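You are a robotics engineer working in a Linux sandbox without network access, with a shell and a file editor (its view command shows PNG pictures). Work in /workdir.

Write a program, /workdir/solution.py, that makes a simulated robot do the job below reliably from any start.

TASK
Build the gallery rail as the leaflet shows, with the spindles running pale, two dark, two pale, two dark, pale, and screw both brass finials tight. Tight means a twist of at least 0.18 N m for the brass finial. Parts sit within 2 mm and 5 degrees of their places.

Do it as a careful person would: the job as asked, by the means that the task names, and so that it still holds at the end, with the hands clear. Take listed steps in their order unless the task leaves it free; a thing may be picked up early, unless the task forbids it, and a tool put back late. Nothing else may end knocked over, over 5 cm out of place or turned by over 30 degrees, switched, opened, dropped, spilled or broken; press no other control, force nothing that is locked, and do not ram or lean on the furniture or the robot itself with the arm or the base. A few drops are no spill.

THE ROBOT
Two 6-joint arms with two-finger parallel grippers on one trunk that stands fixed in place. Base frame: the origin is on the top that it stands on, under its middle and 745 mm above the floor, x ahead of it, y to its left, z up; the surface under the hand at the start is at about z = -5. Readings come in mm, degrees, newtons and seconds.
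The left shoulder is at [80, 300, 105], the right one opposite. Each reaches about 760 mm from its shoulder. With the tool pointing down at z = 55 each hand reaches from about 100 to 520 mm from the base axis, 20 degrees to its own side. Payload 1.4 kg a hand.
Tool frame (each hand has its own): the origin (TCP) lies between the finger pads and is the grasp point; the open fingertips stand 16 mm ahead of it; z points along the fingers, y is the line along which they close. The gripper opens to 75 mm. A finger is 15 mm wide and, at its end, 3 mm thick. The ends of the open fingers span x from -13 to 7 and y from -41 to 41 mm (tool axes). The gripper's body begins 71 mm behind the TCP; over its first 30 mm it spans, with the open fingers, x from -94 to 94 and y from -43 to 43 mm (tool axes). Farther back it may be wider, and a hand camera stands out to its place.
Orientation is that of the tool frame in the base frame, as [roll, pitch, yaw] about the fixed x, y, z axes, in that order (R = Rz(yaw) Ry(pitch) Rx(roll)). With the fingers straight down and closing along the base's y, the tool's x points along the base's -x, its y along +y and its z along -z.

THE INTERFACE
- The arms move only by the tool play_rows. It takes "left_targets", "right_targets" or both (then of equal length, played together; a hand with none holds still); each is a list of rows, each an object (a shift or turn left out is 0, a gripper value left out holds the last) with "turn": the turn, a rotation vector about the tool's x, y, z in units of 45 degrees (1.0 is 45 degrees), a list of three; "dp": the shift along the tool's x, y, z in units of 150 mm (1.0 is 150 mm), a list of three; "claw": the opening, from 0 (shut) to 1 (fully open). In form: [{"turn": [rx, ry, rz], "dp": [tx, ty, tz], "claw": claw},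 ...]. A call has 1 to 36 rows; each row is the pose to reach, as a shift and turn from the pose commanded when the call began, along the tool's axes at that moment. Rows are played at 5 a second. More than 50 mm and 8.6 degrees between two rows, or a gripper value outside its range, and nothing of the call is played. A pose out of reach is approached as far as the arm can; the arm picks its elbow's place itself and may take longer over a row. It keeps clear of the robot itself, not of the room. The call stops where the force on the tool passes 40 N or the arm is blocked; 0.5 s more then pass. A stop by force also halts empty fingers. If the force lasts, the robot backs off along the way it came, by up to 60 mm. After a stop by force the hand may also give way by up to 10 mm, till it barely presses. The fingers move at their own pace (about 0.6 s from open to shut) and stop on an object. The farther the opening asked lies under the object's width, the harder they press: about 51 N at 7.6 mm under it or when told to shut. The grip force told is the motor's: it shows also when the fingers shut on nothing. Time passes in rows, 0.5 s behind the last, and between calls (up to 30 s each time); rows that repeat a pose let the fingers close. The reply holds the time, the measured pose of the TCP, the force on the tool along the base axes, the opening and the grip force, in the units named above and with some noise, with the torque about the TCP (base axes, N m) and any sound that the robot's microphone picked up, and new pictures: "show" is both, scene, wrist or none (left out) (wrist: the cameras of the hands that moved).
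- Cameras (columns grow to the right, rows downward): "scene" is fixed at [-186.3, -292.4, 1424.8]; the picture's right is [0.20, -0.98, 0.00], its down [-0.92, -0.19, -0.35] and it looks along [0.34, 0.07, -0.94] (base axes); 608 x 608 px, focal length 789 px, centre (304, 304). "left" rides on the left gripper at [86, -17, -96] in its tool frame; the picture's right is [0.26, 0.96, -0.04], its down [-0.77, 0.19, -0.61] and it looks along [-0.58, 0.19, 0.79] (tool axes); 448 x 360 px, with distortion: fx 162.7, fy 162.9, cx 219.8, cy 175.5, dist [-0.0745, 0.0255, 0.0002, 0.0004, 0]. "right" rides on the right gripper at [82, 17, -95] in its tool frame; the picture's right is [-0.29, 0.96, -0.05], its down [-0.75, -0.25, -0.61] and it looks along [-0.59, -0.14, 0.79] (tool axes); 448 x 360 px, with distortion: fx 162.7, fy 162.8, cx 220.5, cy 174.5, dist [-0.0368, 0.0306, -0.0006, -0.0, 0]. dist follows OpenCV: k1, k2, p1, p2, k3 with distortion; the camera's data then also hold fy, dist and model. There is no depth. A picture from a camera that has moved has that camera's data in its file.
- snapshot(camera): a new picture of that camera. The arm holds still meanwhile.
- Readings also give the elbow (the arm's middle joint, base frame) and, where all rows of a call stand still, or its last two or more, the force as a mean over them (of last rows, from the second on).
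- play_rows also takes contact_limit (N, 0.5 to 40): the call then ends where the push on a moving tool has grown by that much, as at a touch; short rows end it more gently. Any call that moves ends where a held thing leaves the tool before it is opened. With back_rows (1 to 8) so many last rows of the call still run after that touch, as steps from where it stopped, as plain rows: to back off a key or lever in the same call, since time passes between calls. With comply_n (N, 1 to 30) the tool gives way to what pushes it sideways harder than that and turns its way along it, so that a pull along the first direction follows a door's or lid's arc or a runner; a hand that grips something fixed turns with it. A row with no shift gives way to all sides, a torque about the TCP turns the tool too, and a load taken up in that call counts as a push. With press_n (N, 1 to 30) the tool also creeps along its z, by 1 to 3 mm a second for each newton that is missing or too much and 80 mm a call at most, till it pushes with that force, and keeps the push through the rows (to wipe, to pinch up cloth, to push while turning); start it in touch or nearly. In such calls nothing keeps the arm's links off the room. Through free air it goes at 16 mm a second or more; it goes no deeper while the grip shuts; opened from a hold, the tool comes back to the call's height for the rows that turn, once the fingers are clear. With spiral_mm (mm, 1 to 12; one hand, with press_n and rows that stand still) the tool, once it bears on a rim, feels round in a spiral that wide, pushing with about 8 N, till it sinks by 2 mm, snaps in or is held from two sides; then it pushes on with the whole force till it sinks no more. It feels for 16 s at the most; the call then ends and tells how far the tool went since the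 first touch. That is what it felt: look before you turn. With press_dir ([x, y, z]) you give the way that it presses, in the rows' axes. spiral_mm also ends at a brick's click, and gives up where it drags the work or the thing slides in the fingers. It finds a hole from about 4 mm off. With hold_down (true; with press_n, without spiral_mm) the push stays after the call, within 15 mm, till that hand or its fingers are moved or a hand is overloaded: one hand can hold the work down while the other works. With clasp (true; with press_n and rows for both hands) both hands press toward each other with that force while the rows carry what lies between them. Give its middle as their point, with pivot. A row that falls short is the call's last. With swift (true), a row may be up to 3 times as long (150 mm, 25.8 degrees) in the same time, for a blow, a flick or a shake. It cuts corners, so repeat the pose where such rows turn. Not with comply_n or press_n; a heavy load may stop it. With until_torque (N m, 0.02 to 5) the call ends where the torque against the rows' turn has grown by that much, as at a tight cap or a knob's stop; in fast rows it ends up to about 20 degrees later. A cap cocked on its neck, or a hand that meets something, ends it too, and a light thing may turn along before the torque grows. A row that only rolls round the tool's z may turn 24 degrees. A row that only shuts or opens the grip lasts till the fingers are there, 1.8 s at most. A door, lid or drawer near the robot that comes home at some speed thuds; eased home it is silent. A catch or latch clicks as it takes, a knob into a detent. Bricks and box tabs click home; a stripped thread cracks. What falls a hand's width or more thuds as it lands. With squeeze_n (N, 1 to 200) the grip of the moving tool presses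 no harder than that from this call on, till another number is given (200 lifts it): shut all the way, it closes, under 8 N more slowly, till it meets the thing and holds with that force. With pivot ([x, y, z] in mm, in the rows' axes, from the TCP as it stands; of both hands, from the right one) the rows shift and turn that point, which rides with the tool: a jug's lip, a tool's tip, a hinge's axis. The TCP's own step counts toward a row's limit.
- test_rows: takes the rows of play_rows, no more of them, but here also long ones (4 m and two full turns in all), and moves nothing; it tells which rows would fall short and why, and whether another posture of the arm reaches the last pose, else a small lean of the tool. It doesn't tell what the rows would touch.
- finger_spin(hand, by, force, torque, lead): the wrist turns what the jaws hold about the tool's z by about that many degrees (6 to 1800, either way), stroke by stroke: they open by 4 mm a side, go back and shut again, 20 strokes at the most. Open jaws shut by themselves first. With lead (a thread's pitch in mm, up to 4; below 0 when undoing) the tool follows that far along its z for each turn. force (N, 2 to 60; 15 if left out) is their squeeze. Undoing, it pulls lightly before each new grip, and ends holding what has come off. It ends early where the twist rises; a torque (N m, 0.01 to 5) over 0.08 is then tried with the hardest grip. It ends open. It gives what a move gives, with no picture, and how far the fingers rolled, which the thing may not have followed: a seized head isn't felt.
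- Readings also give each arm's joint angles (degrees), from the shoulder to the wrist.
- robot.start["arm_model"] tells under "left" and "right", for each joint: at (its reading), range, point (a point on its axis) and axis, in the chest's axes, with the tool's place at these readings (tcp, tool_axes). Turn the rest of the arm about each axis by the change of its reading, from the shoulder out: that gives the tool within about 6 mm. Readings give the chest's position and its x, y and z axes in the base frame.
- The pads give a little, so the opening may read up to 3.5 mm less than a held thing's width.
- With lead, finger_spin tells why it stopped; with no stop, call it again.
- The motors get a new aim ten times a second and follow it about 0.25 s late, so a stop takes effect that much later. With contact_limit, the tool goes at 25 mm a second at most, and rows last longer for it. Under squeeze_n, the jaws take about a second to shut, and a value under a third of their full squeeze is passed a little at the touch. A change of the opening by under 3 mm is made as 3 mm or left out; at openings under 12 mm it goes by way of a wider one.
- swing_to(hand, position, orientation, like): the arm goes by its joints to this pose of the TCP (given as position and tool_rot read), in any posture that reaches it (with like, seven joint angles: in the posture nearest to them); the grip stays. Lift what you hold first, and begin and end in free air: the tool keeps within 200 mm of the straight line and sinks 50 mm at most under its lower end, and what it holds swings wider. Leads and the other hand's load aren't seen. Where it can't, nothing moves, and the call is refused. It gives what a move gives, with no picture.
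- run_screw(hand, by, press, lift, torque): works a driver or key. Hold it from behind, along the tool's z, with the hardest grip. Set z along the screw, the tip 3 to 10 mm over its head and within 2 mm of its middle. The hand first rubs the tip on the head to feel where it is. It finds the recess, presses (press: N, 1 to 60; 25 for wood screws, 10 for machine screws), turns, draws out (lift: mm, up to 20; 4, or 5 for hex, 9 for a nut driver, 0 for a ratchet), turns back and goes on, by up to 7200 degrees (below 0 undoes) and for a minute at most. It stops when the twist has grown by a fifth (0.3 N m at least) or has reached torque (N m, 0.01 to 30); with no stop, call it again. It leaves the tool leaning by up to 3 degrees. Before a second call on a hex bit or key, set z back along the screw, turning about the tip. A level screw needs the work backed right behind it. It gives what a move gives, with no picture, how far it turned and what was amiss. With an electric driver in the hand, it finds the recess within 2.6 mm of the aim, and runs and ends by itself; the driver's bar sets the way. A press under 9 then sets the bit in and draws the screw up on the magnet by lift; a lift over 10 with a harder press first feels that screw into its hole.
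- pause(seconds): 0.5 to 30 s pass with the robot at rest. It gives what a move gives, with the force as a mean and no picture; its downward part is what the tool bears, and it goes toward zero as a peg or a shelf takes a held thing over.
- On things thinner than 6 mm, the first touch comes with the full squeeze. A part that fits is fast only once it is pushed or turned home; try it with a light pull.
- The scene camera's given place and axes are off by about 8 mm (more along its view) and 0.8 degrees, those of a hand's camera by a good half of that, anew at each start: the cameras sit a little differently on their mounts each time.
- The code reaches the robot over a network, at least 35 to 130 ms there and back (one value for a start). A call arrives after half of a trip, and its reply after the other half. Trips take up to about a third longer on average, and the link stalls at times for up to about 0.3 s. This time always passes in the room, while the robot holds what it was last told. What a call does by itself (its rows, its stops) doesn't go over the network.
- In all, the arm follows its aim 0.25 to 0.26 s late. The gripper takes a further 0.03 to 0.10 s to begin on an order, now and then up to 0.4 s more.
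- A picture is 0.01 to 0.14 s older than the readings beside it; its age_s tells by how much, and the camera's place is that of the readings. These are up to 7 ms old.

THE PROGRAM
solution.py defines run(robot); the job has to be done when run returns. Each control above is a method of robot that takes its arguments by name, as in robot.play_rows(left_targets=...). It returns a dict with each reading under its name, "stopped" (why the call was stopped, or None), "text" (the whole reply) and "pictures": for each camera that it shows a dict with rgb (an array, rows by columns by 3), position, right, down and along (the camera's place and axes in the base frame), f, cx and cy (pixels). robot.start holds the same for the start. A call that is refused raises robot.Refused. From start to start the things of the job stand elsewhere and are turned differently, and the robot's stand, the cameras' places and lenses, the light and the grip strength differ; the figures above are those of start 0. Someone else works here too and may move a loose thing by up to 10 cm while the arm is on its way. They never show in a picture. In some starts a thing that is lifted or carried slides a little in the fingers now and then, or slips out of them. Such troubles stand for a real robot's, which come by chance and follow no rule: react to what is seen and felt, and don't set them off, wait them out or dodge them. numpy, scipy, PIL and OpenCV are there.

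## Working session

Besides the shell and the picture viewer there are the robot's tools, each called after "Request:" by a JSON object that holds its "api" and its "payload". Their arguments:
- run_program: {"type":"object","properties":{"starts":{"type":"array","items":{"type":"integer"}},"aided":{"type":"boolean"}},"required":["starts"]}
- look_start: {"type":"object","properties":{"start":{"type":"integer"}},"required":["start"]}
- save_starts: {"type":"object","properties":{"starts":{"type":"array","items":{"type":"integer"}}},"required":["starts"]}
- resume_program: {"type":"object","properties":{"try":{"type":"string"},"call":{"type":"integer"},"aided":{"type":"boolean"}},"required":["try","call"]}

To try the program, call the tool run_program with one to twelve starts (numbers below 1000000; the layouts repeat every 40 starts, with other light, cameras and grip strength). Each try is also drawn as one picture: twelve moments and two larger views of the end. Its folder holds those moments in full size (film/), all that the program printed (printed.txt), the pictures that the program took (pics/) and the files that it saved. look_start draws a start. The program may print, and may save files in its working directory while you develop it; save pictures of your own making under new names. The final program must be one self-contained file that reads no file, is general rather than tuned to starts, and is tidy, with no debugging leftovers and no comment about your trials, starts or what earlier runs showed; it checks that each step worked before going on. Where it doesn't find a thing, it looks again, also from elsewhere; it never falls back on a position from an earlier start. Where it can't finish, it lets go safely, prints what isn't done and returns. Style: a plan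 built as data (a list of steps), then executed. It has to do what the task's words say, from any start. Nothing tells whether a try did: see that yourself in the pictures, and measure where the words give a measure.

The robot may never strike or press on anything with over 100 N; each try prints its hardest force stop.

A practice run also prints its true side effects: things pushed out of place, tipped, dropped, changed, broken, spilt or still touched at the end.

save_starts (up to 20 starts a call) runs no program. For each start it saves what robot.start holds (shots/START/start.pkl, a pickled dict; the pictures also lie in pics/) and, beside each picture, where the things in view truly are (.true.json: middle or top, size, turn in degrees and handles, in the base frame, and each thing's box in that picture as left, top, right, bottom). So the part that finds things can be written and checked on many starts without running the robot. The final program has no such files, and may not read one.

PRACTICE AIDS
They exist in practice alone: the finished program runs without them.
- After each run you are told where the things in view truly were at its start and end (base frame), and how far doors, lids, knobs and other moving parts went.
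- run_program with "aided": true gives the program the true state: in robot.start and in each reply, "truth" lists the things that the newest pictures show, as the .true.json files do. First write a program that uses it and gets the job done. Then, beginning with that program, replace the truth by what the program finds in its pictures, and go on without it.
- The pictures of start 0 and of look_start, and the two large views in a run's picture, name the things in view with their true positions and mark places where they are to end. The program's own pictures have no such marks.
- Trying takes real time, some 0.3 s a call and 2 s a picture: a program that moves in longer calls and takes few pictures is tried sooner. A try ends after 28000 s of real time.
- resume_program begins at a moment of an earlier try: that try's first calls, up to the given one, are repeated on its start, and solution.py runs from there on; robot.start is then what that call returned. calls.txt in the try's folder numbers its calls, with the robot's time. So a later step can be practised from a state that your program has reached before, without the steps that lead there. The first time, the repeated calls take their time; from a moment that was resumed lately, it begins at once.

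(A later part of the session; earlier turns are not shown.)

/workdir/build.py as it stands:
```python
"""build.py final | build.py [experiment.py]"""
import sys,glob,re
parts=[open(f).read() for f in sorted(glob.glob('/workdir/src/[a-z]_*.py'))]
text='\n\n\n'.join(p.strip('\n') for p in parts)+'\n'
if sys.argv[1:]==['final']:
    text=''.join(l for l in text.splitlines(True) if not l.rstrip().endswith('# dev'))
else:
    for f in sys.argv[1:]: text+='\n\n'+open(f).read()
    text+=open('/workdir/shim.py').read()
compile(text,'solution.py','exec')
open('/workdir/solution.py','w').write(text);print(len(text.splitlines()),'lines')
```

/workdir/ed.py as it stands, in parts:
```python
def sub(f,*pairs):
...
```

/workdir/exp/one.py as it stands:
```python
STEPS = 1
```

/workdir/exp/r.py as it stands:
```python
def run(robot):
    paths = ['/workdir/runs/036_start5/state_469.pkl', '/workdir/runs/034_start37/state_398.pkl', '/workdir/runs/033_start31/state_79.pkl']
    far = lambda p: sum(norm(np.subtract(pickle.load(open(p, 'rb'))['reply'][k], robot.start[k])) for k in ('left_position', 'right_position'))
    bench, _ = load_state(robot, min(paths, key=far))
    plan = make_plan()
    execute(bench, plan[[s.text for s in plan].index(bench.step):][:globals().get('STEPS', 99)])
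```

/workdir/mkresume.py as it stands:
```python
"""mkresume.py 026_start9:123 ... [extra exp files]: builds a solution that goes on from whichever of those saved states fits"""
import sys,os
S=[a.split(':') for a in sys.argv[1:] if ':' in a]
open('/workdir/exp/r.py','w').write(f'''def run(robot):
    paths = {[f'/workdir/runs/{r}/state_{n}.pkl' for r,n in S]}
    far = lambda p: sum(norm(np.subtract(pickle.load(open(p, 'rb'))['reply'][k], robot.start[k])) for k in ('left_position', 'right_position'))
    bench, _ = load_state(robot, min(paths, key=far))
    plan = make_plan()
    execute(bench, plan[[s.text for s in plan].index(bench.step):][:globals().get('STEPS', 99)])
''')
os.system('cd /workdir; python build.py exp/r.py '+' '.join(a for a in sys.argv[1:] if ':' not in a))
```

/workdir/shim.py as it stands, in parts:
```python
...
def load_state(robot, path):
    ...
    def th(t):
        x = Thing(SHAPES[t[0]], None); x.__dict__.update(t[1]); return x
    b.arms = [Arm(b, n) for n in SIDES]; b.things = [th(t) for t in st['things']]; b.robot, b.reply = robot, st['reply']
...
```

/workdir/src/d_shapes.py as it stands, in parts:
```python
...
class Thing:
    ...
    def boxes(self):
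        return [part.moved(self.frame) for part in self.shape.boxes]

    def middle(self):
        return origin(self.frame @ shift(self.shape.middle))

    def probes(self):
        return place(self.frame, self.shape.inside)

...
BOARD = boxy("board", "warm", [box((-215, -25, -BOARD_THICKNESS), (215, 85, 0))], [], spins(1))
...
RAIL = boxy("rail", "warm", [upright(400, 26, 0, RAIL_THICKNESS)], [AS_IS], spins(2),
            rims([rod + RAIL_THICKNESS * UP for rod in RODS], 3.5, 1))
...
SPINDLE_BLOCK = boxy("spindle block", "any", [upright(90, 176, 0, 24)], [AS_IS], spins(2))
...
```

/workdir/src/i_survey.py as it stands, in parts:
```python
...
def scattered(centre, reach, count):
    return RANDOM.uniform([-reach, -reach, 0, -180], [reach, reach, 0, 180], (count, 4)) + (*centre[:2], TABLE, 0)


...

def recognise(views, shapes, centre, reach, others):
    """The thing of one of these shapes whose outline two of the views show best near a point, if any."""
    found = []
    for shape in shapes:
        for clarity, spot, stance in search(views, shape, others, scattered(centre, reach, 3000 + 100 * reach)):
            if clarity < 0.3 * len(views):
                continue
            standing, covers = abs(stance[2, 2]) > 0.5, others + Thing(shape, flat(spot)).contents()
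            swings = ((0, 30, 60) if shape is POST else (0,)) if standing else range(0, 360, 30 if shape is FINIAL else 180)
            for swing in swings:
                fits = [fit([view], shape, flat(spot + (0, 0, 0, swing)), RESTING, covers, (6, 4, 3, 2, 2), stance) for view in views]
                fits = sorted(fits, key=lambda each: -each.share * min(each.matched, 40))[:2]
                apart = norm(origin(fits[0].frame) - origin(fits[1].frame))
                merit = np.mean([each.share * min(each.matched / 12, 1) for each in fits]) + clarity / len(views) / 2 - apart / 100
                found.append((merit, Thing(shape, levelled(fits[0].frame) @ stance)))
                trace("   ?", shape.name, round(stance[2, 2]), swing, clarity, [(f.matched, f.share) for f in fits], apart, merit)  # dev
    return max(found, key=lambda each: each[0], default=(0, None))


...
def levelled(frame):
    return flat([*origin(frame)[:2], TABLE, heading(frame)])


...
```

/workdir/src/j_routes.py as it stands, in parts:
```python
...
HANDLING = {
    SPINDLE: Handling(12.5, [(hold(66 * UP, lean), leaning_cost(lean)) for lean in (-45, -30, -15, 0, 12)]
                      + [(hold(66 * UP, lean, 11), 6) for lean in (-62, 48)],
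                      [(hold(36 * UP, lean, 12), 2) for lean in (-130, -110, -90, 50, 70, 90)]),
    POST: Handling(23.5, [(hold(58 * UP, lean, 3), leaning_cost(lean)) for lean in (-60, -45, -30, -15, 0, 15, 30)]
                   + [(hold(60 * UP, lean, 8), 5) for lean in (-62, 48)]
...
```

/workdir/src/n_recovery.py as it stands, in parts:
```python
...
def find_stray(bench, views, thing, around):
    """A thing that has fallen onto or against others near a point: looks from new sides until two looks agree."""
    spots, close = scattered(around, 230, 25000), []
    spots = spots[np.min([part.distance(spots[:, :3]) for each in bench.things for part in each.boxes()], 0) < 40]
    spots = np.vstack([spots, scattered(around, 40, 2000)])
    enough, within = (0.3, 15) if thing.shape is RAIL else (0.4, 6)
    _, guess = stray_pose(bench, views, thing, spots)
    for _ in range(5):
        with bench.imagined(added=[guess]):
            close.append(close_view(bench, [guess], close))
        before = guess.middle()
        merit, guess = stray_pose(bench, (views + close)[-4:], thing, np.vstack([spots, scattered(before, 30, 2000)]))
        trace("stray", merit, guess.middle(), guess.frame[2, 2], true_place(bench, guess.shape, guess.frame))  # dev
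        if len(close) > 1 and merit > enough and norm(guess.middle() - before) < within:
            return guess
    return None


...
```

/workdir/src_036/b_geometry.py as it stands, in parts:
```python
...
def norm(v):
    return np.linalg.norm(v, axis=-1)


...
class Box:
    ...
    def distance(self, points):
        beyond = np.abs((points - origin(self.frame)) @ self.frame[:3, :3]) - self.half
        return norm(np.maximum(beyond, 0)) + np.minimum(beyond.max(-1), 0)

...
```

View /workdir/v/a.png

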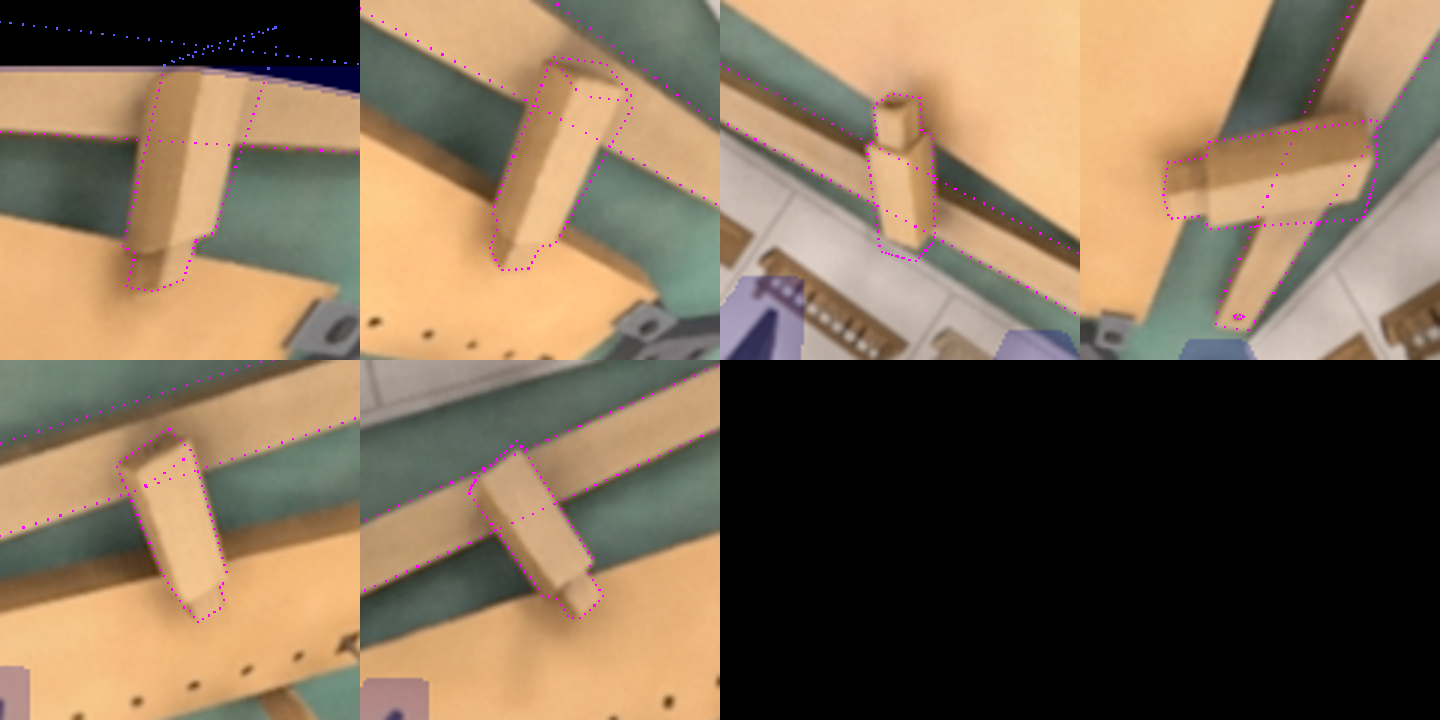

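```bash
cd /workdir && cat src/h_arm.py src/k_sight.py src/m_screwing.py
```

```text
# ----------------------------------------------------------------------------- the robot at work

ROW_SHIFT, ROW_TURN, MOST_ROWS = 44.0, 7.6, 36
LAG_SHARE = np.array([0.6, 0.6, 0.3])
OUT_OF_REACH = "out of reach"
PARKED = np.array([-70.0, 0, 88, 84, 90, 0])


class Bench:
    """The robot and what is known of the things before it.  Poses are in the board's frame."""

    def __init__(self, robot):
        self.robot, self.reply = robot, robot.start
        self.arms = [Arm(self, name) for name in SIDES]
        self.calibration = Calibration({arm.side: arm.field.frame for arm in self.arms})
        self.things, self.views, self.scene = [], [], None
        self.board_found = False
        self.floor = PARTS_TOP      # how low the arms may go; the table, once the parts are known

    def call(self, control, **arguments):
        try:
            self.reply = getattr(self.robot, control)(**arguments)
        except self.robot.Refused as refusal:
            raise Trouble(f"the robot refused a move ({refusal})") from refusal
        return self.reply

    def base(self):
        return inverse(self.calibration.board())

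    def but(self, *things):
        return [thing for thing in self.things if thing not in things]

    def all_of(self, *shapes):
        return [thing for thing in self.things if thing.shape in shapes]

    def near(self, point):
        return [thing for thing in self.things if min(part.distance(point) for part in thing.boxes()) < 15]

    def loads(self):
        return [Thing(arm.held.shape, arm.load_frame()) for arm in self.arms if arm.held]

    @contextmanager
    def imagined(self, added=(), without=()):
        """Lets things count as there, or as not there, for a while."""
        self.things = self.but(*without) + list(added)
        try:
            yield
        finally:
            self.things = self.but(*added) + list(without)

    def blank_robot(self, view, own=None):
        """Marks the pixels that the robot fills."""
        pieces = [part.moved(self.base()).corners() for part in FOOT_PLATES]
        balls = [move_balls(self.base(), TRUNK_BALLS)]
        for arm in self.arms:
            if arm is own:
                tool = view.frame @ inverse(self.calibration.mount(arm.side))
                pieces += [place(tool, piece) for piece in hand_outlines(arm.opening)]
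            balls.append(arm_balls(arm.side, arm.stand(), arm.true(arm.joints), arm.balls()[:0 if arm is own else None]))
        view.blind |= view.mask(pieces, margin=3 if self.calibration.knows(own) else 8)
        view.blind |= view.mask([], np.vstack(balls), margin=3)


class Arm:
    def __init__(self, bench, name):
        self.bench, self.name, self.side = bench, name, SIDES[name]
        self.trim = np.zeros(6)     # the joints' play, as last seen
        self.held = self.grip = self.first_grip = None
        self.watched = None         # the point of the other hand's work that it has its camera on
        self.command = self.read_tool()
        picture = bench.robot.start["pictures"][name]
        self.field = View(picture, inverse(self.command) @ camera_pose(picture))    # what its camera takes in well
        self.field.blind = ndimage.maximum_filter(self.field.blind, 41) | self.field.mask(hand_outlines(FULL_OPENING), margin=10)

    @property
    def other(self):
        return next(arm for arm in self.bench.arms if arm is not self)

    def reading(self, name):
        return self.bench.reply[f"{self.name}_{name}"]

    def read_tool(self):
        return pose(Rotation.from_euler("xyz", self.reading("tool_rot"), degrees=True).as_matrix(), self.reading("position"))

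    @property
    def joints(self):
        joints = joints_for(self.side, self.read_tool())
        return joints if np.isfinite(joints).all() else np.delete(self.reading("joint angles"), 2)

    @property
    def opening(self):
        return self.reading("gripper_width")

    def true(self, joints):
        return true_joints(self.side, joints, self.bench.calibration.errors(self.side)) + self.trim

    def stand(self):
        return self.bench.base() @ footing(self.side, self.bench.calibration.errors(self.side))

    def tool(self, joints=None):
        """Where the tool truly is at these readings."""
        return self.stand() @ tool_pose(self.side, self.true(self.joints if joints is None else joints))

    def posture(self, tools):
        """The readings at which the tool truly is at these poses."""
        wanted = joints_for(self.side, inverse(self.stand()) @ tools)
        known = np.isfinite(wanted).all(-1, keepdims=True)
        wanted = joints = np.where(known, wanted, JOINT_LOW - 90)
        for _ in range(2):
            joints = joints + wanted - self.true(joints)
        return joints

    def balls(self, opening=None, load=None):
        """Balls that cover the hand and a load, which is a shape and its frame in the tool's."""
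        balls = hand_balls(self.side, self.opening if opening is None else opening)
        return balls if load is None else np.vstack([balls, move_balls(load[1], load[0].balls)])

    def load(self):
        return self.held and (self.held.shape, self.grip)

    def load_frame(self):
        return self.tool() @ self.grip

    def room(self, opening=None, load=None, without=(), alone=True):
        """What this arm has to keep clear of; alone, it takes the other arm to be parked."""
        base, other = self.bench.base(), self.other
        boxes = [part for thing in self.bench.but(*without) for part in thing.boxes()]
        boxes += [Box(base @ plate.frame, plate.half + 28) for plate in FOOT_PLATES]
        rest = arm_balls(other.side, base, PARKED if alone else other.joints, other.balls(load=other.load()))
        return Room(self.side, self.stand(), self.balls(opening, load), boxes,
                    np.vstack([move_balls(base, TRUNK_BALLS), rest[rest[:, 3] > 8]]), self.bench.floor)

    def play(self, tools, opening=None, **options):
        """Plays one row for each pose; tells why the robot stopped early, if it did."""
        rows = [{"turn": list(step[:3] / 45), "dp": list(step[3:] / 150)} for step in difference(self.command, tools)]
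        if opening is not None:
            rows = [dict(row, claw=float(np.clip(opening / FULL_OPENING, 0, 1))) for row in rows]
        self.command = self.read_tool()
        reply = self.bench.call("play_rows", **{f"{self.name}_targets": rows}, **options)
        stopped = reply["stopped"] or (OUT_OF_REACH if OUT_OF_REACH in reply["text"] else None)
        self.command = self.read_tool() if stopped else tools[-1]
        report(reply, self)  # dev
        if self.held and self.opening < self.held.shape.size.min() / 2 - 1:
            thing, self.held = self.held, None
            thing.frame = self.load_frame()
            self.bench.things = self.bench.but(thing) + [thing]
            raise Trouble(f"the {thing.shape.name} slipped out of the fingers")
        return stopped

    def follow(self, path, speed=1.0, opening=None, **options):
        """Moves along postures that lie close together, at a share of the top speed, working off part of the lag."""
        lag = origin(self.read_tool()) - origin(self.command)
        self.command = shift(lag * LAG_SHARE) @ self.command
        self.command = self.command @ pose(rotation(difference(self.command, self.read_tool())[:3] * LAG_SHARE[2]))
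        tools = np.concatenate([[self.command], tool_pose(self.side, path)])
        steps = difference(tools[:-1], tools[1:])
        clock = np.maximum(norm(steps[:, :3]) / ROW_TURN, norm(steps[:, 3:]) / ROW_SHIFT)
        clock = np.cumsum(np.append(clock[0] * speed, clock[1:] / speed))
        ticks = np.linspace(0, clock[-1], int(clock[-1]) + 2)[1:]
        tools = tool_pose(self.side, np.column_stack([np.interp(ticks, clock, column) for column in path.T]))
        for first in range(0, len(tools), MOST_ROWS):
            if stopped := self.play(tools[first:first + MOST_ROWS], opening, **options):
                return stopped
        return None

    def line(self, target, speed=0.4, partly=False, **options):
        """Takes the tool straight to a pose or, partly, as far toward it as the arm reaches."""
        start = self.tool()
        step = difference(start, target)
        path = self.posture(blend(start, target, np.linspace(0, 1, int(max(norm(step[:3]), norm(step[3:]) / 4)) + 2)))
        reached = np.append(((path < JOINT_LOW - 3) | (path > JOINT_HIGH + 3)).any(-1), True).argmax()
        if reached < len(path) and not partly:
            raise Trouble(f"the {self.name} arm does not reach that far")
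        return self.follow(path[:reached], speed, **options) if reached > 1 else None

    def settle(self, target, within=0.6, tries=4):
        """Works off what the joints' friction leaves between the tool and a pose, sideways above all."""
        for _ in range(tries):
            if norm((origin(self.tool()) - origin(target)) * (1, 1, 0.25)) < within:
                return
            self.line(target)

    def sink(self, depth, force, stir=0.0):
        """Moves down, in circles of so many mm, until it is that deep or meets that force."""
        steps = np.linspace(0, -depth, min(int(abs(depth) / (0.8 if stir else 2)) + 2, MOST_ROWS))[1:, None]
        tools = shift(steps * self.stand()[2, :3] + stir * np.resize(circle(8), (len(steps), 3))) @ self.command
        return self.play(tools, contact_limit=force)

    def relax(self):
        """Takes the strain off whatever the hand presses on."""
        step = difference(self.command, self.read_tool())
        if norm(step) > 4:
            self.play(blend(self.command, self.read_tool(), np.linspace(0, 1, int(norm(step) / 7) + 3)[1:MOST_ROWS]))

    def travel(self, goal, opening=None, alone=True):
        """Goes to a posture through free air, after the other arm has made way."""
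        if alone:
            self.other.park()
        self.trim, self.watched = np.zeros(6), None
        for _ in range(4):
            widest = self.opening if opening is None else max(opening, self.opening)
            path = self.room(widest, self.load(), alone=False).way(self.true(self.joints), self.true(goal))
            stopped = self.follow(path + np.linspace(self.joints - path[0], goal - path[-1], len(path)), opening=opening)
            if effort(self.joints, goal) < 25:
                return
            if stopped not in (None, OUT_OF_REACH):
                raise Trouble(f"the {self.name} arm was stopped on its way ({stopped})")
            trace(self.name, "fell short", self.joints - goal)  # dev
        raise Trouble(f"the {self.name} arm does not get where it should")

    def park(self):
        if effort(self.joints, PARKED) > 30:
            self.travel(PARKED, alone=False)

    def fingers(self, opening):
        self.play(np.array([self.command] * 3), opening)

    def look(self):
        """A picture from this hand; where it shows the board, it also improves the calibration."""
        calibration = self.bench.calibration
        picture = self.bench.robot.snapshot(camera=self.name)["pictures"][self.name]
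        joints = joints_for(self.side, camera_pose(picture) @ inverse(calibration.mounts[self.side]))
        view = View(picture, self.tool(joints) @ calibration.mount(self.side), self, joints)
        self.bench.blank_robot(view, self)
        if self.bench.board_found:
            self.sight_board(view)
        seen(view)  # dev
        return view

    def sight_board(self, view):
        calibration = self.bench.calibration
        doubt = calibration.doubt(self.side, view.joints)
        view.frame = self.tool(view.joints) @ calibration.mount(self.side)
        covers = self.bench.but(*self.bench.all_of(BOARD)) + self.bench.loads()
        found = align(view, doubt, covers, widely=not calibration.knows(self))
        step = difference(AS_IS, found.frame)
        credible = found.matched >= 45 and found.share >= 0.72 and step @ np.linalg.solve(doubt, step) < 45
        view.anchored = found.share * credible
        if found.matched > 20: trace(self.name, "board", found.matched, found.share, step, step @ np.linalg.solve(doubt, step))  # dev
        if view.anchored:
            self.trim = calibration.add(Sighting(self.side, view.joints, inverse(view.frame) @ found.frame, found.information))
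            view.frame = self.tool(view.joints) @ calibration.mount(self.side)


def align(view, doubt, covers, widely=True):
    """Where the view shows the board, whose step from its expected pose has this covariance."""
    spread, prior = np.linalg.cholesky(doubt), np.linalg.inv(doubt) / 3
    if not widely or view.hidden(BOARD.inside, []).mean() > 0.85:
        return fit([view], BOARD_TOP, AS_IS, prior, covers)
    covered, holes = view.coverage(view.colour_map("warm"), BOARD, AS_IS), view.hole_map()

    def score(steps):
        frames = nudged(AS_IS, steps @ spread.T)
        return covered(frames) + view.look_up(holes, view.project(place(frames, HOLES))).mean(-1) - norm(steps) ** 2 / 200

    def fits_from(guess):
        return [fit([view], BOARD_TOP, guess, prior, moved(covers, guess), reaches)
                for reaches in ((3, 3, 2, 2), (6, 5, 4, 3, 2, 2))]

    fits = fits_from(AS_IS)
    while len(fits) < 12 and not any(each.share > 0.95 for each in fits):
        fits += fits_from(nudged(AS_IS, spread @ climb(score, RANDOM.normal(size=(500, 6)), 0.6, kept=15)[0]))
        best = max(fits, key=lambda each: each.share).frame
        fits += fits_from(best @ shift(HOLES[1] - HOLES[0])) + fits_from(best @ shift(HOLES[0] - HOLES[1]))
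    return max(fits, key=lambda each: each.share)


def moved(things, frame):
    return [Thing(thing.shape, frame @ thing.frame) for thing in things]

# ----------------------------------------------------------------------------- keeping an eye on things

HELD_SHARE, HOVER, HOME = 0.45, 5.0, 3.2


def sight_resting(bench, views, thing):
    """Refines where a thing rests; tells whether it is there at all."""
    broadside = norm(np.cross(unit(views[-1].eye - thing.middle()), thing.frame[:3, 2])) ** 2
    priors = {RAIL: looseness((0.5, 0.3, 1.5), (0.5, 4, 1.5)),
              FINIAL: looseness((0.5, 0.5, 0.2 + 6 * broadside ** 2), (1.5 + 2.5 * broadside, 4, 1))}
    prior = priors.get(thing.shape, looseness((0.5, 0.5, 6), (3.5, 3.5, 1)))
    level = flat([*thing.middle()[:2], TABLE, heading(thing.frame)])
    stance = inverse(level) @ thing.frame
    found = best_fit(views, thing.shape, level, prior, bench.but(thing), stance, starts=10)
    trace("sight", thing.shape.name, found.matched, found.share, difference(level, found.frame))  # dev
    if found.share > thing.least_share():
        thing.frame = found.frame @ stance
    return found.share > thing.least_share()


def height(shape, frame, seat):
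    """How far the higher end of a thing at this pose is above a seat."""
    tips = HANDLING[shape].tips
    return (place(frame, tips) - place(seat, tips))[:, 2].max()


def sight_seated(bench, views, thing, seat):
    """Tells whether a thing shows in a seat or, clearly better, stuck above it; notes which."""
    shape, covers = thing.shape, bench.but(thing, *bench.all_of(ROD))
    turns = (1.5, 1.5, 0.3) if shape is RAIL else 1
    found = replace(fit(views, shape, seat, looseness(0.4, 0.8), covers, (3, 2, 2)), frame=seat)
    stuck = best_fit(views, shape, shift(UP) @ seat, looseness(turns, (0.7, 0.7, 7)), covers, starts=10)
    trace("seated?", shape.name, found.matched, found.share, stuck.share, height(shape, stuck.frame, seat), height(shape, thing.frame, seat), true_place(bench, shape, seat))  # dev
    margin = 0.12 if height(shape, thing.frame, seat) < HOME else 0.04
    if shape is not FINIAL and height(shape, stuck.frame, seat) > HOME and stuck.share > found.share + margin:
        found = stuck
    if shows := found.share > 0.75 * thing.least_share():
        thing.frame = found.frame
    return shows


def steadied(bench, view, near):
    """The view, set right across its line of sight by the rod and the post near a point."""
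    spot, spread = shift(near), 0.5 if view.anchored else 2.0
    frame, prior = spot, looseness(0.02, spread) + steadfast(near - view.eye)
    for thing in bench.all_of(POST) + bench.all_of(ROD):
        if norm((origin(thing.frame) - near)[:2]) < 30 and not thing.doubtful:
            covers = bench.but(thing, *bench.all_of(ROD, BOARD)) + bench.loads()
            found = fit([view], thing.shape, frame, prior, covers + [Thing(BOARD, shift(-2 * UP))], stance=inverse(spot) @ thing.frame)
            trace("steadied", view.arm.name, view.anchored, thing.shape.name, found.matched, found.share, origin(found.frame) - near)  # dev
            if found.matched > 7 and found.share > 0.6:
                frame, prior, spread = found.frame, prior + found.information, 0.5
    view.frame, view.slack = spot @ inverse(frame) @ view.frame, spread * view.focal / norm(near - view.eye)
    return view


def pictures_of_work(arm):
    """A picture from the hand, and one from the other hand if that is watching."""
    views = [steadied(arm.bench, arm.look(), origin(arm.load_frame() if arm.held else arm.tool()))]
    if arm.other.watched is None:
        views[0].slack = 0.01
    else:
        views.append(steadied(arm.bench, arm.other.look(), arm.other.watched))
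    return views


def slid(tool, other):
    """That part of the step between two tool poses which the shut fingers leave a thing free to make."""
    return nudged(AS_IS, difference(tool, other) * (0, 1, 0, 1, 0, 1))


def sight_held(arm, afresh=False):
    """Refines how the held thing sits in the fingers, and looks further if it may have slid in them."""
    views, shape = pictures_of_work(arm), arm.held.shape
    tool, covers = arm.tool(views[0].joints), arm.bench.but(*arm.bench.all_of(ROD))
    if shape is FINIAL and views[0].eye[2] < origin(tool)[2] + 15:
        views = views[-1:]          # brass does not stand out against the room
    unseen = steadfast(place(arm.grip, [shape.middle])[0] - origin(inverse(tool) @ views[0].frame)) * (len(views) == 1)
    turns = np.array({FINIAL: (0.3, 0.5, 0.3), RAIL: (0.15, 1, 2)}.get(shape, (0.8, 1, 2)))
    found = fit(views, shape, tool, looseness(turns, 1.5) + unseen, covers, stance=arm.first_grip)
    if found.in_sight > 10 and (afresh or found.share < 0.7):
        turns += {FINIAL: 0, RAIL: (0, 3, 0)}.get(shape, (1.2, 3, 0.5))
        slipped = looseness(turns, (10 if shape is RAIL and len(views) > 1 else 5, 1.5, 5))
        other = best_fit(views, shape, tool, slipped + unseen / 40, covers, arm.first_grip)
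        trace("   afresh", found.matched, found.share, "->", other.matched, other.share, difference(tool, other.frame))  # dev
        if other.share > max(HELD_SHARE, found.share + (-0.04 if afresh and len(views) > 1 else 0.15)):
            slip = slid(tool, other.frame)
            arm.first_grip, found = slip @ arm.first_grip, replace(other, frame=other.frame @ inverse(slip))
    if found.share > HELD_SHARE:
        arm.grip = inverse(tool) @ found.frame @ arm.first_grip
    trace("in hand", [int(view.anchored > 0) for view in views], found.matched, found.share, difference(tool, found.frame), true_place(arm.bench, shape, arm.load_frame()))  # dev
    return found.share > HELD_SHARE or found.in_sight <= 10


def watch(arm, seat, mouth):
    """Has the other hand watch the held thing go to its seat, from a side that tells most and is new."""
    bench, watcher, shape = arm.bench, arm.other, arm.held.shape
    hovering, tool = shift((mouth + HOVER) * UP) @ seat, seat @ inverse(arm.grip)
    stations = np.array([hovering @ inverse(arm.grip), tool, tool @ shift(-STAND_OFF * UP)])
    bodies = arm_balls(arm.side, arm.stand(), arm.true(arm.posture(stations)), arm.balls())
    room, choices = watcher.room(FULL_OPENING, alone=False), []
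    room.robot = np.vstack([room.robot, bodies[bodies[..., 3] > 8]])
    balls = np.vstack([bodies[0], move_balls(bench.base(), TRUNK_BALLS)])
    own_eye, last_eye = origin(stations[0] @ arm.field.frame), origin(watcher.tool() @ watcher.field.frame)
    for tip, distances in itertools.product(place(hovering, HANDLING[shape].tips), ((150, 240), (240, 420))):
        postures, tools, eyes = viewpoints(watcher, room, tip - mouth / 4 * UP, distances, 40, 8000)
        probes = place(hovering, shape.inside)
        probes = np.vstack([probes[np.argsort(norm(probes - tip))[:30]], np.linspace(tip, tip - (mouth + 2) * 0.7 * UP, 10)])
        merit = share_in_sight(watcher, tools, probes, bench.but(*bench.all_of(ROD)), balls) ** 2 / norm(eyes - tip)
        merit *= 0.1 + np.minimum(board_in_sight(watcher, tools, balls), 0.4)
        merit *= norm(np.cross(unit(eyes - tip), X if shape is RAIL else unit(own_eye - tip))) ** 2
        steepness = unit(eyes - tip)[:, 2]      # half from above, the rail shows its hole and has the table behind it
        merit *= 1 / (1 + ((steepness - 0.65) / 0.12) ** 4) if shape is RAIL else 1.5 - steepness
        if watcher.watched is not None:
            merit *= np.minimum(angle_between(eyes - tip, last_eye - tip), 40)
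        choices += [(value, posture, tip) for value, posture in zip(merit, postures) if value > 0]
    for _, posture, tip in sorted(choices, key=lambda choice: -choice[0])[:40:13]:
        with suppress(Trouble):
            watcher.travel(posture, FULL_OPENING, alone=False)
            watcher.watched = tip
            trace("watch", len(choices), origin(watcher.tool() @ watcher.field.frame) - tip, own_eye - tip)  # dev
            return


def paleness(bench, views, spindles):
    """How much brighter than the middle of them each spindle shows, as a logarithm; NaN if it is out of sight."""
    totals, counts = np.zeros((2, len(spindles)))
    for view in views:
        levels = np.full(len(spindles), np.nan)
        for number, spindle in enumerate(spindles):
            points = place(spindle.frame, np.arange(28, 74, 3)[:, None] * UP)
            points = points[~view.hidden(points, bench.but(spindle))]
            if len(points) >= 4:
                levels[number] = np.log(max(np.median(view.look_up(view.image[..., 0], view.project(points))), 1))
        shown = np.isfinite(levels)
        if shown.sum() > len(spindles) / 2:
            totals[shown] += levels[shown] - (levels[shown].min() + levels[shown].max()) / 2
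            counts += shown
    return np.where(counts > 0, totals / np.maximum(counts, 1), np.nan)


def tell_colours(bench, views=()):
    """Labels half of the spindles as pale and half as dark; gives the pictures that it went by."""
    spindles, views = bench.all_of(SPINDLE), list(views)
    for _ in range(5):
        levels = paleness(bench, views, spindles)
        dark, pale = np.split(np.sort(levels), 2)
        trace("paleness", levels)  # dev
        if len(views) >= 2 and np.isfinite(levels).all() and pale[0] - dark[-1] > 0.2:
            for spindle, level in zip(spindles, levels):
                spindle.label = "pale" if level >= pale[0] else "dark"
            return views
        views.append(close_view(bench, spindles, views))
    raise Trouble("the pale and the dark spindles cannot be told apart")

# ----------------------------------------------------------------------------- screwing

SNUG, TIGHT = 0.15, 0.38        # twists in N m
FULL_THREAD = 360 * (ROD_TOP - LEAD_IN - POST_HEIGHT - RAIL_THICKNESS) / PITCH
WAYS_IN = np.array([(0, 0, -50), (-35, 0, -30), (35, 0, -30), (-45, 0, -12), (55, 0, -12)])


@dataclass
class Turner:
    """A hand that turns a finial on its rod, stroke by stroke."""
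    arm: Arm
    finial: Thing
    grip: np.ndarray
    angles: np.ndarray          # the headings along one stroke that screws it down

    def tools(self, angles):
        return shift(origin(self.finial.frame)) @ turn(UP, angles) @ self.grip

    def angle(self):
        return (heading(self.arm.tool() @ inverse(self.grip)) - self.angles.mean() + 180) % 360 - 180 + self.angles.mean()

    def swing(self, angle, speed=1.0, **options):
        return self.arm.follow(self.arm.posture(self.tools(np.linspace(self.angle(), angle, 50))), speed, **options)

    def way_in(self):
        """The heading at which the open hand gets around the finial best, and the pose to start from."""
        angles = self.angles[::2]
        tools = self.tools(angles)[:, None, None] @ shift(np.linspace(0.25, 1, 4)[:, None] * WAYS_IN[:, None])
        postures = self.arm.posture(tools)
        gaps = self.arm.room(60).clearance(self.arm.true(postures.reshape(-1, 6))).reshape(postures.shape[:-1])
        merit = np.minimum(gaps, 14).min(-1) - strain(postures).max(-1) - 100 * ~in_range(postures).all(-1)
        angle, way = np.unravel_index((merit - WAYS_IN[:, 2] / 15).argmax(), merit.shape)
        return angles[angle], tools[angle, way, -1]

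    def stroke(self, start, end, speed, twist):
        """Grips at one heading and turns toward another; gives how far, and whether that twist ended it."""
        self.swing(start, opening=42)
        self.arm.fingers(0)
        if abs(self.arm.opening - HANDLING[FINIAL].width) > 4:
            self.finial.doubtful = True
            raise Trouble("the finial is not between the fingers")
        before = self.angle()
        stopped = self.swing(end, speed, until_torque=twist)
        turned = before - self.angle()
        trace("stroke", turned, bool(stopped), self.arm.reading("torque"), self.arm.reading("contact_force"), self.arm.opening)  # dev
        self.arm.fingers(42)
        return turned, "torque" in (stopped or "")

    def screw_down(self):
        """Turns until the finial stands firm against the full twist."""
        finial, first, twist, idle = self.finial, self.angles[0], SNUG, 0
        while finial.turned < 2 * FULL_THREAD and idle < 4:
            turned, snug = self.stroke(first, self.angles[-1], 1.0, twist)
            if snug or finial.turned > 1.1 * FULL_THREAD:
                further, firm = self.stroke(first, self.angles[:13][-1], 0.25, TIGHT)
                if firm:
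                    finial.turned += turned
                    return
                turned, twist = turned + further, min(twist + 0.05, TIGHT)
            finial.turned, idle = finial.turned + turned, (idle + 1) * (turned < 10)
            finial.frame = shift([*origin(finial.frame)[:2], ROD_TOP - LEAD_IN - PITCH * min(finial.turned, FULL_THREAD) / 360])
        finial.turned, finial.doubtful = 0.0, True
        raise Trouble("the finial does not get tight")


def best_turner(bench, finial):
    """The hand and hold that make the longest strokes while leaning least."""
    angles, choices = np.arange(360, -360, -5.0), []
    for arm, lean in itertools.product(bench.arms, (0, -12, 12, -25, 25, -40, 40, -60)):
        turner = Turner(arm, finial, hold(BARREL, lean, 3), angles)
        postures = arm.posture(turner.tools(angles))
        good = in_range(postures, 3)
        if good.any():
            good[good] = arm.room(42, without=[finial]).clearance(arm.true(postures[good])) > 4
        for run in ndimage.find_objects(ndimage.label(good)[0]):
            choices.append((len(angles[run][:41]) / (1 + abs(lean) / 25), replace(turner, angles=angles[run])))
    merit, turner = max(choices, key=lambda choice: choice[0], default=(0, None))
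    if merit < 2:
        raise Trouble("no hand has room to turn the finial")
    trace("turner", turner.arm.name, merit, turner.grip[2, 2], turner.angles[[0, -1]])  # dev
    return turner


def tighten(bench, seat):
    fit_part(bench, FINIAL, seat)
    finial = occupant(bench, FINIAL, seat)
    turner = best_turner(bench, finial)
    arm, (angle, outside) = turner.arm, turner.way_in()
    arm.travel(arm.posture(outside), 60)
    arm.look()
    try:
        if arm.line(turner.tools(angle), 0.25, contact_limit=10):
            raise Trouble("the hand met something on its way to the finial")
        arm.look()
        arm.settle(turner.tools(angle), 1.0, 2)
        turner.screw_down()
    finally:
        arm.relax()
        arm.fingers(42)
        turner.swing(angle)
        arm.line(outside, 0.3, partly=True, opening=60)
    trace("tightened", finial.turned, arm.look() and true_place(bench, FINIAL, shift(-6 * UP) @ seat.frame))  # dev
    if finial.turned < FULL_THREAD - 500:
        raise Trouble("the finial binds before it is down")
```

```bash
cd /workdir && sed -n '/^class Box/,$p' src/b_geometry.py; cat ed.py sm
```

```text
class Box:
    frame: np.ndarray
    half: np.ndarray

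    def moved(self, frame):
        return Box(frame @ self.frame, self.half)

    def corners(self):
        return place(self.frame, grid((-1, 1), (-1, 1), (-1, 1)) * self.half)

    def along_edges(self, count):
        """Points strewn along the twelve edges, from the middle and along the box's own axes."""
        steps = (np.arange(count)[:, None] + 0.5) * (0.8192, 0.6710, 0.5497, 0.4142) % 1
        free = np.searchsorted(np.cumsum(self.half ** 0.7) / (self.half ** 0.7).sum(), steps[:, 3])
        return self.half * np.where(np.eye(3)[free], 2 * steps[:, :3] - 1, np.sign(steps[:, :3] - 0.5))

    def distance(self, points):
        beyond = np.abs((points - origin(self.frame)) @ self.frame[:3, :3]) - self.half
        return norm(np.maximum(beyond, 0)) + np.minimum(beyond.max(-1), 0)

    def entry(self, eye, rays, margin=0.0):
        """At what multiple of each ray from the eye the box begins; infinite where it is missed."""
        eye = (eye - origin(self.frame)) @ self.frame[:3, :3]
        rays = rays @ self.frame[:3, :3] + 1e-9
        middle, spread = -eye / rays, (self.half + margin) / np.abs(rays)
        first = reduce(np.maximum, np.moveaxis(middle - spread, -1, 0))
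        last = reduce(np.minimum, np.moveaxis(middle + spread, -1, 0))
        return np.where((first < last) & (last > 0), first, np.inf)


def box(low, high):
    low, high = np.array(low, float), np.array(high, float)
    return Box(shift((low + high) / 2), (high - low) / 2)


def ball_row(start, end, radius, count):
    """Balls (x, y, z, radius) in a row."""
    return np.column_stack([np.linspace(start, end, count), np.full(count, radius)])


def move_balls(frame, balls):
    centres = place(frame, balls[:, :3])
    return np.concatenate([centres, np.broadcast_to(balls[:, 3:], centres.shape[:-1] + (1,))], -1)


def best_of(score, samples, count):
    """The samples that score highest; they are scored in batches, to spare memory."""
    scores = np.concatenate([score(batch) for batch in np.array_split(samples, len(samples) // 1000 + 1)])
    return samples[np.argsort(-scores)[:count]]


def climb(score, samples, spread, rounds=7, kept=30):
    """The best sample and its score, after breeding ever closer variations of the good ones."""
    for number in range(rounds):
        best = best_of(score, samples, kept)
        noise = RANDOM.normal(size=(12,) + best.shape) * spread * 0.7 ** number
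        samples = np.vstack([best, *(best + noise)])
    scores = score(samples)
    return samples[scores.argmax()], scores.max()
def sub(f,*pairs):
    import glob
    f=f if '.' in f else glob.glob(f'/workdir/src/{f}_*.py')[0]
    s=open(f).read()
    for a,b in zip(pairs[::2],pairs[1::2]):
        if isinstance(a,tuple):
            i=s.index(a[0]);j=s.index(a[1],i+1) if a[1] else len(s);s=s[:i]+b+s[j:];continue
        assert s.count(a)==1,(f,a,s.count(a)); s=s.replace(a,b)
    open(f,'w').write(s)
#!/bin/bash
# sm RUN: summary of each try
for d in /workdir/runs/$1_*; do echo "== $(basename $d) calls $(wc -l < $d/calls.txt) pecks $(grep -c PECK $d/trace.txt) routes $(grep -c route $d/trace.txt): $(tail -1 $d/printed.txt | cut -c1-70)"
grep -E "TROUBLE|heard|Error|passed its limit" $d/trace.txt | sed -E 's/^\[([0-9]+) [0-9]+s\]/\1/; s/STATE TROUBLE//' | cut -c1-90 | head -${2:-12}; done
```

```bash
cd /workdir && cat > /tmp/e.py <<'E'
from ed import sub
sub('i','''                found.append((merit, Thing(shape, levelled(fits[0].frame) @ stance)))
''','''                thing = Thing(shape, levelled(fits[0].frame) @ stance)
                found += [(merit, thing)] * (not overlaps(thing, others))
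''',
'''def recognise(views''','''def overlaps(thing, others):
    """Whether the thing would reach into one of the large things whose places are well known."""
    return any(part.distance(thing.probes()).min() < -4
               for other in others if other.shape in (BOARD, RAIL, SPINDLE_BLOCK) and not other.doubtful for part in other.boxes())


def recognise(views''')
sub('n','''        if len(close) > 1 and merit > enough and norm(guess.middle() - before) < within:
            return guess
''','''        agreed = (agreed + 1) * (len(close) > 1 and norm(guess.middle() - before) < within)
        if agreed and merit > enough * 0.8 ** (agreed - 1):
            return guess
''','''    spots, close = scattered(around, 230, 25000), []
''','''    spots, close, agreed = scattered(around, 230, 25000), [], 0
''','looks from new sides until two looks agree','looks from new sides until the looks agree')
sub('/workdir/shim.py',"x.__dict__.update(t[1]); return x","x.__dict__.update(t[1]); x.wear = x.wear if np.shape(x.wear)[-1:] == (len(HANDLING[x.shape].holds) if x.shape in HANDLING else 0,) else 0.0; return x")
E
PYTHONPATH=/workdir python /tmp/e.py && python mkresume.py 036_start5:469 034_start37:398 033_start31:79 exp/one.py
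```

```text
2640 lines
```

Request:
{"api": "resume_program", "payload": {"try": "034_start37", "call": 398, "aided": true}}

```text
start 37: the program ran to its end; ended at 943 s after 88 calls; force stops 0; side effects: none; picture: runs/039_start37/film.png
truly, at the start (base frame, mm): ash spindle middle [366.0, 98.0, 50.0], turned -90.0 degrees; walnut spindle middle [326.0, 79.0, 50.0], turned -63.0 degrees; walnut spindle middle [246.0, 42.0, 50.0], turned 177.0 degrees; ash spindle middle [265.0, 106.0, 50.0], turned 144.0 degrees; ash spindle middle [305.0, 124.0, 50.0], turned -113.0 degrees; walnut spindle middle [345.0, 143.0, 50.0], turned 168.0 degrees; walnut spindle middle [225.0, 87.0, 50.0], turned 16.0 degrees; ash spindle middle [286.0, 61.0, 50.0], turned 116.0 degrees; gallery post middle [639.0, -653.0, 38.0], turned -171.0 degrees; gallery post middle [337.0, -561.0, 38.0], turned 57.0 degrees; top rail middle [454.0, -204.0, 7.0], turned -53.0 degrees; brass finial middle [295.0, -392.0, 12.0], turned 173.0 degrees; brass finial middle [500.0, -674.0, 12.0], turned 177.0 degrees; spindle block middle [295.0, 93.0, 11.0], turned -65.0 degrees; gallery rail leaflet middle [572.0, -81.0, 132.0], turned -62.0 degrees; post block middle [665.0, -477.0, 11.0], turned -56.0 degrees
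truly, at the end (base frame, mm): ash spindle middle [271.0, -133.0, 54.0], turned -114.0 degrees; walnut spindle middle [292.0, -167.0, 54.0], turned -88.0 degrees; walnut spindle middle [313.0, -201.0, 54.0], turned 92.0 degrees; ash spindle middle [356.0, -269.0, 54.0], turned 62.0 degrees; ash spindle middle [419.0, -371.0, 54.0], turned 128.0 degrees; walnut spindle middle [398.0, -337.0, 54.0], turned 84.0 degrees; walnut spindle middle [377.0, -303.0, 54.0], turned -110.0 degrees; ash spindle middle [334.0, -235.0, 54.0], turned 22.0 degrees; gallery post middle [440.0, -405.0, 49.0], turned 123.0 degrees; gallery post middle [250.0, -99.0, 49.0], turned 122.0 degrees; top rail middle [345.0, -252.0, 95.0], turned 122.0 degrees; brass finial middle [295.0, -392.0, 12.0], turned 173.0 degrees; brass finial middle [500.0, -674.0, 12.0], turned 177.0 degrees; gallery rail leaflet middle [572.0, -81.0, 132.0], turned -62.0 degrees; spindle block middle [295.0, 92.0, 11.0], turned -65.0 degrees; post block middle [665.0, -477.0, 11.0], turned -56.0 degrees
The gallery rail is built and both finials are tight.
```

```bash
cd /workdir && grep -vE "   \?|board [0-9]|steadied" runs/039_start37/trace.txt | cut -c1-170 | head -36
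```

```text
[403 797s] candidate rail 2.0 [ 445.3  -212.5     0.54]
[407 804s] found rail [ 444.02 -211.44   13.47] -0.0 T[-0.  10.5 -1.5]90
[413 814s] pitted 8 0.97
[413 814s] pitted 8 0.96
[413 814s] hunted rail [   5.4    69.97 -105.52] T[-0.1 10.5 -1.4]90
[413 814s] improvised rail right 3.46
[416 832s] sight rail 102 1.0 [ 1.42  0.57  0.11 -0.12  0.67 -1.89]
[418 834s] sight rail 197 0.93 [ 1.9   0.36 -0.11 -0.16  1.61 -0.71]
[422 838s] gripped 15.6 [-0.04  0.14 -0.05 -0.36 -0.15 -0.51] T[-0.2 12.1  1.2]90
[423 840s] hand over 16.09 [ 30.78 -13.99 109.14  -4.74  67.73  43.28] [ 0.91 -0.   -0.42 23.73 -0.   -1.    0.   -0.   -0.42  0.   -0.91 16.28]
[429 857s] taken over 25.5 [ 0.8  -0.16 -0.43 -1.03 -2.3  -0.21]
[441 878s] sight rail 91 0.95 [ 0.05  0.03  0.2   0.02  0.77 -2.65]
[441 878s] route rail 14.29 left 2 [-344.37  -16.44  -28.  ]
[443 881s] sight rail 124 1.0 [-0.09 -0.    0.18 -0.01 -0.99 -0.45]
[445 883s] sight rail 224 1.0 [-0.06 -0.02  0.   -0.02 -0.03 -0.29]
[448 887s] gripped 25.5 [ 0.06 -0.17 -0.01  0.64 -0.18  0.01] T[-3.4  2.2 -1.3]0
[456 902s] sight rail 124 1.0 [ 0.16 -0.31 -0.2   0.07 -0.08  0.19]
[456 902s] route rail 3.94 right 2 direct
[459 912s] sight rail 114 1.0 [-0.19 -0.33 -0.16  0.13  1.1   1.16]
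[461 914s] sight rail 228 1.0 [ 0.06 -0.14  0.31  0.04  1.73  0.11]
[463 917s] gripped 25.5 [ 0.11 -0.08  0.05 -0.06 -0.17  0.11] T[ 1.2  7.3 -1.7]0
[467 930s] watch 731 [ -49.89 -133.44  122.81] [ 99.43  18.39 112.23]
[469 930s]    afresh 163 0.8 -> 162 0.8 [ 0.06  0.22 -0.   -1.02  0.49 -0.36]
[469 930s] in hand [0, 1] 162 0.8 [ 0.06  0.   -0.   -0.    0.49 -0.  ] T[ 1.9  9.7 -1.6]0
[472 932s] in hand [0, 0] 155 0.79 [ 0.04  0.16 -0.02 -0.74  0.56  0.59] T[ 1.1  9.4 -1. ]1
[472 932s] aim 1.02 [-0.48  0.54  0.15]
[475 933s] in hand [0, 0] 157 0.78 [ 0.05  0.15  0.05 -1.26  0.3   0.49] T[ 2.1  9.2 -0.7]1
[475 933s] aim 0.7 [-0.4   0.5  -0.01]
[478 936s] in hand [0, 0] 189 0.92 [ 0.09  0.01  0.14 -0.95 -0.47  1.26] T[ 2.  10.7  0.1]0
[478 936s] PECK 0 -15.76 [1.2, -1.2, -0.3]
[481 939s] in hand [0, 0] 187 0.92 [ 0.08  0.41  0.11 -1.07 -0.15  0.32] T[ 2.1 10.5 -0.6]1
[481 939s] PRESS 12 -0.62 [0.3, -0.7, 7.7]
[486 943s] seated? rail 206 0.87 0.88 0.31 -0.62 T[ 1.2 10.4 -1.3]0
[486 943s] STATE lay the top rail on 283
[486 943s] real 180 cpu 24 MB 283
```

Request:
{"api": "resume_program", "payload": {"try": "033_start31", "call": 79, "aided": true}}

```text
start 31: the program ran to its end; ended at 1836 s after 498 calls; force stops 2, the hardest at 56 N; side effects: none; picture: runs/040_start31/film.png
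truly, at the start (base frame, mm): ash spindle middle [231.0, 111.0, 44.0], turned -10.0 degrees; walnut spindle middle [297.0, 225.0, 44.0], turned 156.0 degrees; walnut spindle middle [188.0, 136.0, 44.0], turned 21.0 degrees; ash spindle middle [210.0, 174.0, 44.0], turned -35.0 degrees; ash spindle middle [232.0, 212.0, 44.0], turned 3.0 degrees; walnut spindle middle [275.0, 187.0, 44.0], turned 156.0 degrees; walnut spindle middle [253.0, 149.0, 44.0], turned -48.0 degrees; ash spindle middle [254.0, 250.0, 44.0], turned -20.0 degrees; gallery post middle [419.0, -478.0, 32.0], turned 97.0 degrees; gallery post middle [409.0, -313.0, 32.0], turned -95.0 degrees; top rail middle [467.0, -103.0, 2.0], turned -43.0 degrees; brass finial middle [376.0, -538.0, 7.0], turned 101.0 degrees; brass finial middle [715.0, -312.0, 7.0], turned -131.0 degrees; spindle block middle [242.0, 180.0, 6.0], turned -30.0 degrees; post block middle [608.0, -412.0, 6.0], turned -27.0 degrees; gallery rail leaflet middle [600.0, -36.0, 126.0], turned -48.0 degrees
truly, at the end (base frame, mm): ash spindle middle [231.0, 111.0, 44.0], turned -10.0 degrees; walnut spindle middle [297.0, 225.0, 44.0], turned 156.0 degrees; walnut spindle middle [188.0, 136.0, 44.0], turned 21.0 degrees; ash spindle middle [210.0, 174.0, 44.0], turned -35.0 degrees; ash spindle middle [232.0, 212.0, 44.0], turned 3.0 degrees; walnut spindle middle [275.0, 187.0, 44.0], turned 156.0 degrees; walnut spindle middle [253.0, 149.0, 44.0], turned -48.0 degrees; ash spindle middle [254.0, 250.0, 44.0], turned -20.0 degrees; gallery post middle [238.0, -38.0, 43.0], turned 40.0 degrees; gallery post middle [409.0, -313.0, 32.0], turned -95.0 degrees; top rail middle [467.0, -103.0, 2.0], turned -43.0 degrees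; brass finial middle [376.0, -538.0, 7.0], turned 101.0 degrees; brass finial middle [715.0, -312.0, 7.0], turned -131.0 degrees; spindle block middle [242.0, 180.0, 6.0], turned -30.0 degrees
Trying to set the left post on its rod: there is no place to put the post down.
Trying to set the left post on its rod: the post is nowhere to be seen.
Trying to set the left post on its rod: the post is nowhere to be seen.
Trying to set the left post on its rod: the post is nowhere to be seen.
Trying to set the left post on its rod: the post is nowhere to be seen.
Trying to set the left post on its rod: the post is nowhere to be seen.
Trying to set the left post on its rod: the post is nowhere to be seen.
Not done: set the left post on its rod.
```

Request:
{"api": "resume_program", "payload": {"try": "036_start5", "call": 469, "aided": true}}

```text
start 5: the program ran to its end; ended at 858 s after 121 calls; force stops 0; side effects: none; picture: runs/041_start5/film.png
truly, at the start (base frame, mm): ash spindle middle [399.0, 130.0, 50.0], turned -107.0 degrees; walnut spindle middle [340.0, 99.0, 50.0], turned -115.0 degrees; walnut spindle middle [423.0, 68.0, 50.0], turned -143.0 degrees; ash spindle middle [440.0, 115.0, 50.0], turned 132.0 degrees; ash spindle middle [358.0, 146.0, 50.0], turned -124.0 degrees; walnut spindle middle [381.0, 83.0, 50.0], turned -85.0 degrees; walnut spindle middle [299.0, 114.0, 50.0], turned 26.0 degrees; ash spindle middle [317.0, 161.0, 50.0], turned 118.0 degrees; gallery post middle [90.0, -469.0, 38.0], turned -150.0 degrees; top rail middle [440.0, -186.0, 8.0], turned -98.0 degrees; brass finial middle [147.0, -612.0, 13.0], turned -128.0 degrees; brass finial middle [201.0, -350.0, 13.0], turned -170.0 degrees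; spindle block middle [370.0, 115.0, 12.0], turned -111.0 degrees; gallery rail leaflet middle [595.0, -203.0, 132.0], turned -91.0 degrees; post block middle [249.0, -639.0, 12.0], turned -126.0 degrees
truly, at the end (base frame, mm): ash spindle middle [242.0, -394.0, 54.0], turned 93.0 degrees; walnut spindle middle [271.0, -196.0, 54.0], turned -85.0 degrees; walnut spindle middle [248.0, -354.0, 54.0], turned -136.0 degrees; ash spindle middle [283.0, -117.0, 54.0], turned 70.0 degrees; ash spindle middle [260.0, -275.0, 54.0], turned 155.0 degrees; walnut spindle middle [254.0, -315.0, 54.0], turned -170.0 degrees; walnut spindle middle [277.0, -157.0, 54.0], turned 42.0 degrees; ash spindle middle [266.0, -236.0, 54.0], turned 132.0 degrees; gallery post middle [237.0, -434.0, 49.0], turned -7.0 degrees; gallery post middle [289.0, -78.0, 49.0], turned 172.0 degrees; top rail middle [262.0, -256.0, 96.0], turned -98.0 degrees; brass finial middle [147.0, -612.0, 13.0], turned -128.0 degrees; brass finial middle [191.0, -117.0, 12.0], turned 29.0 degrees; spindle block middle [369.0, 114.0, 12.0], turned -111.0 degrees; gallery rail leaflet middle [595.0, -203.0, 132.0], turned -91.0 degrees; post block middle [249.0, -639.0, 12.0], turned -126.0 degrees
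The gallery rail is built and both finials are tight.
```

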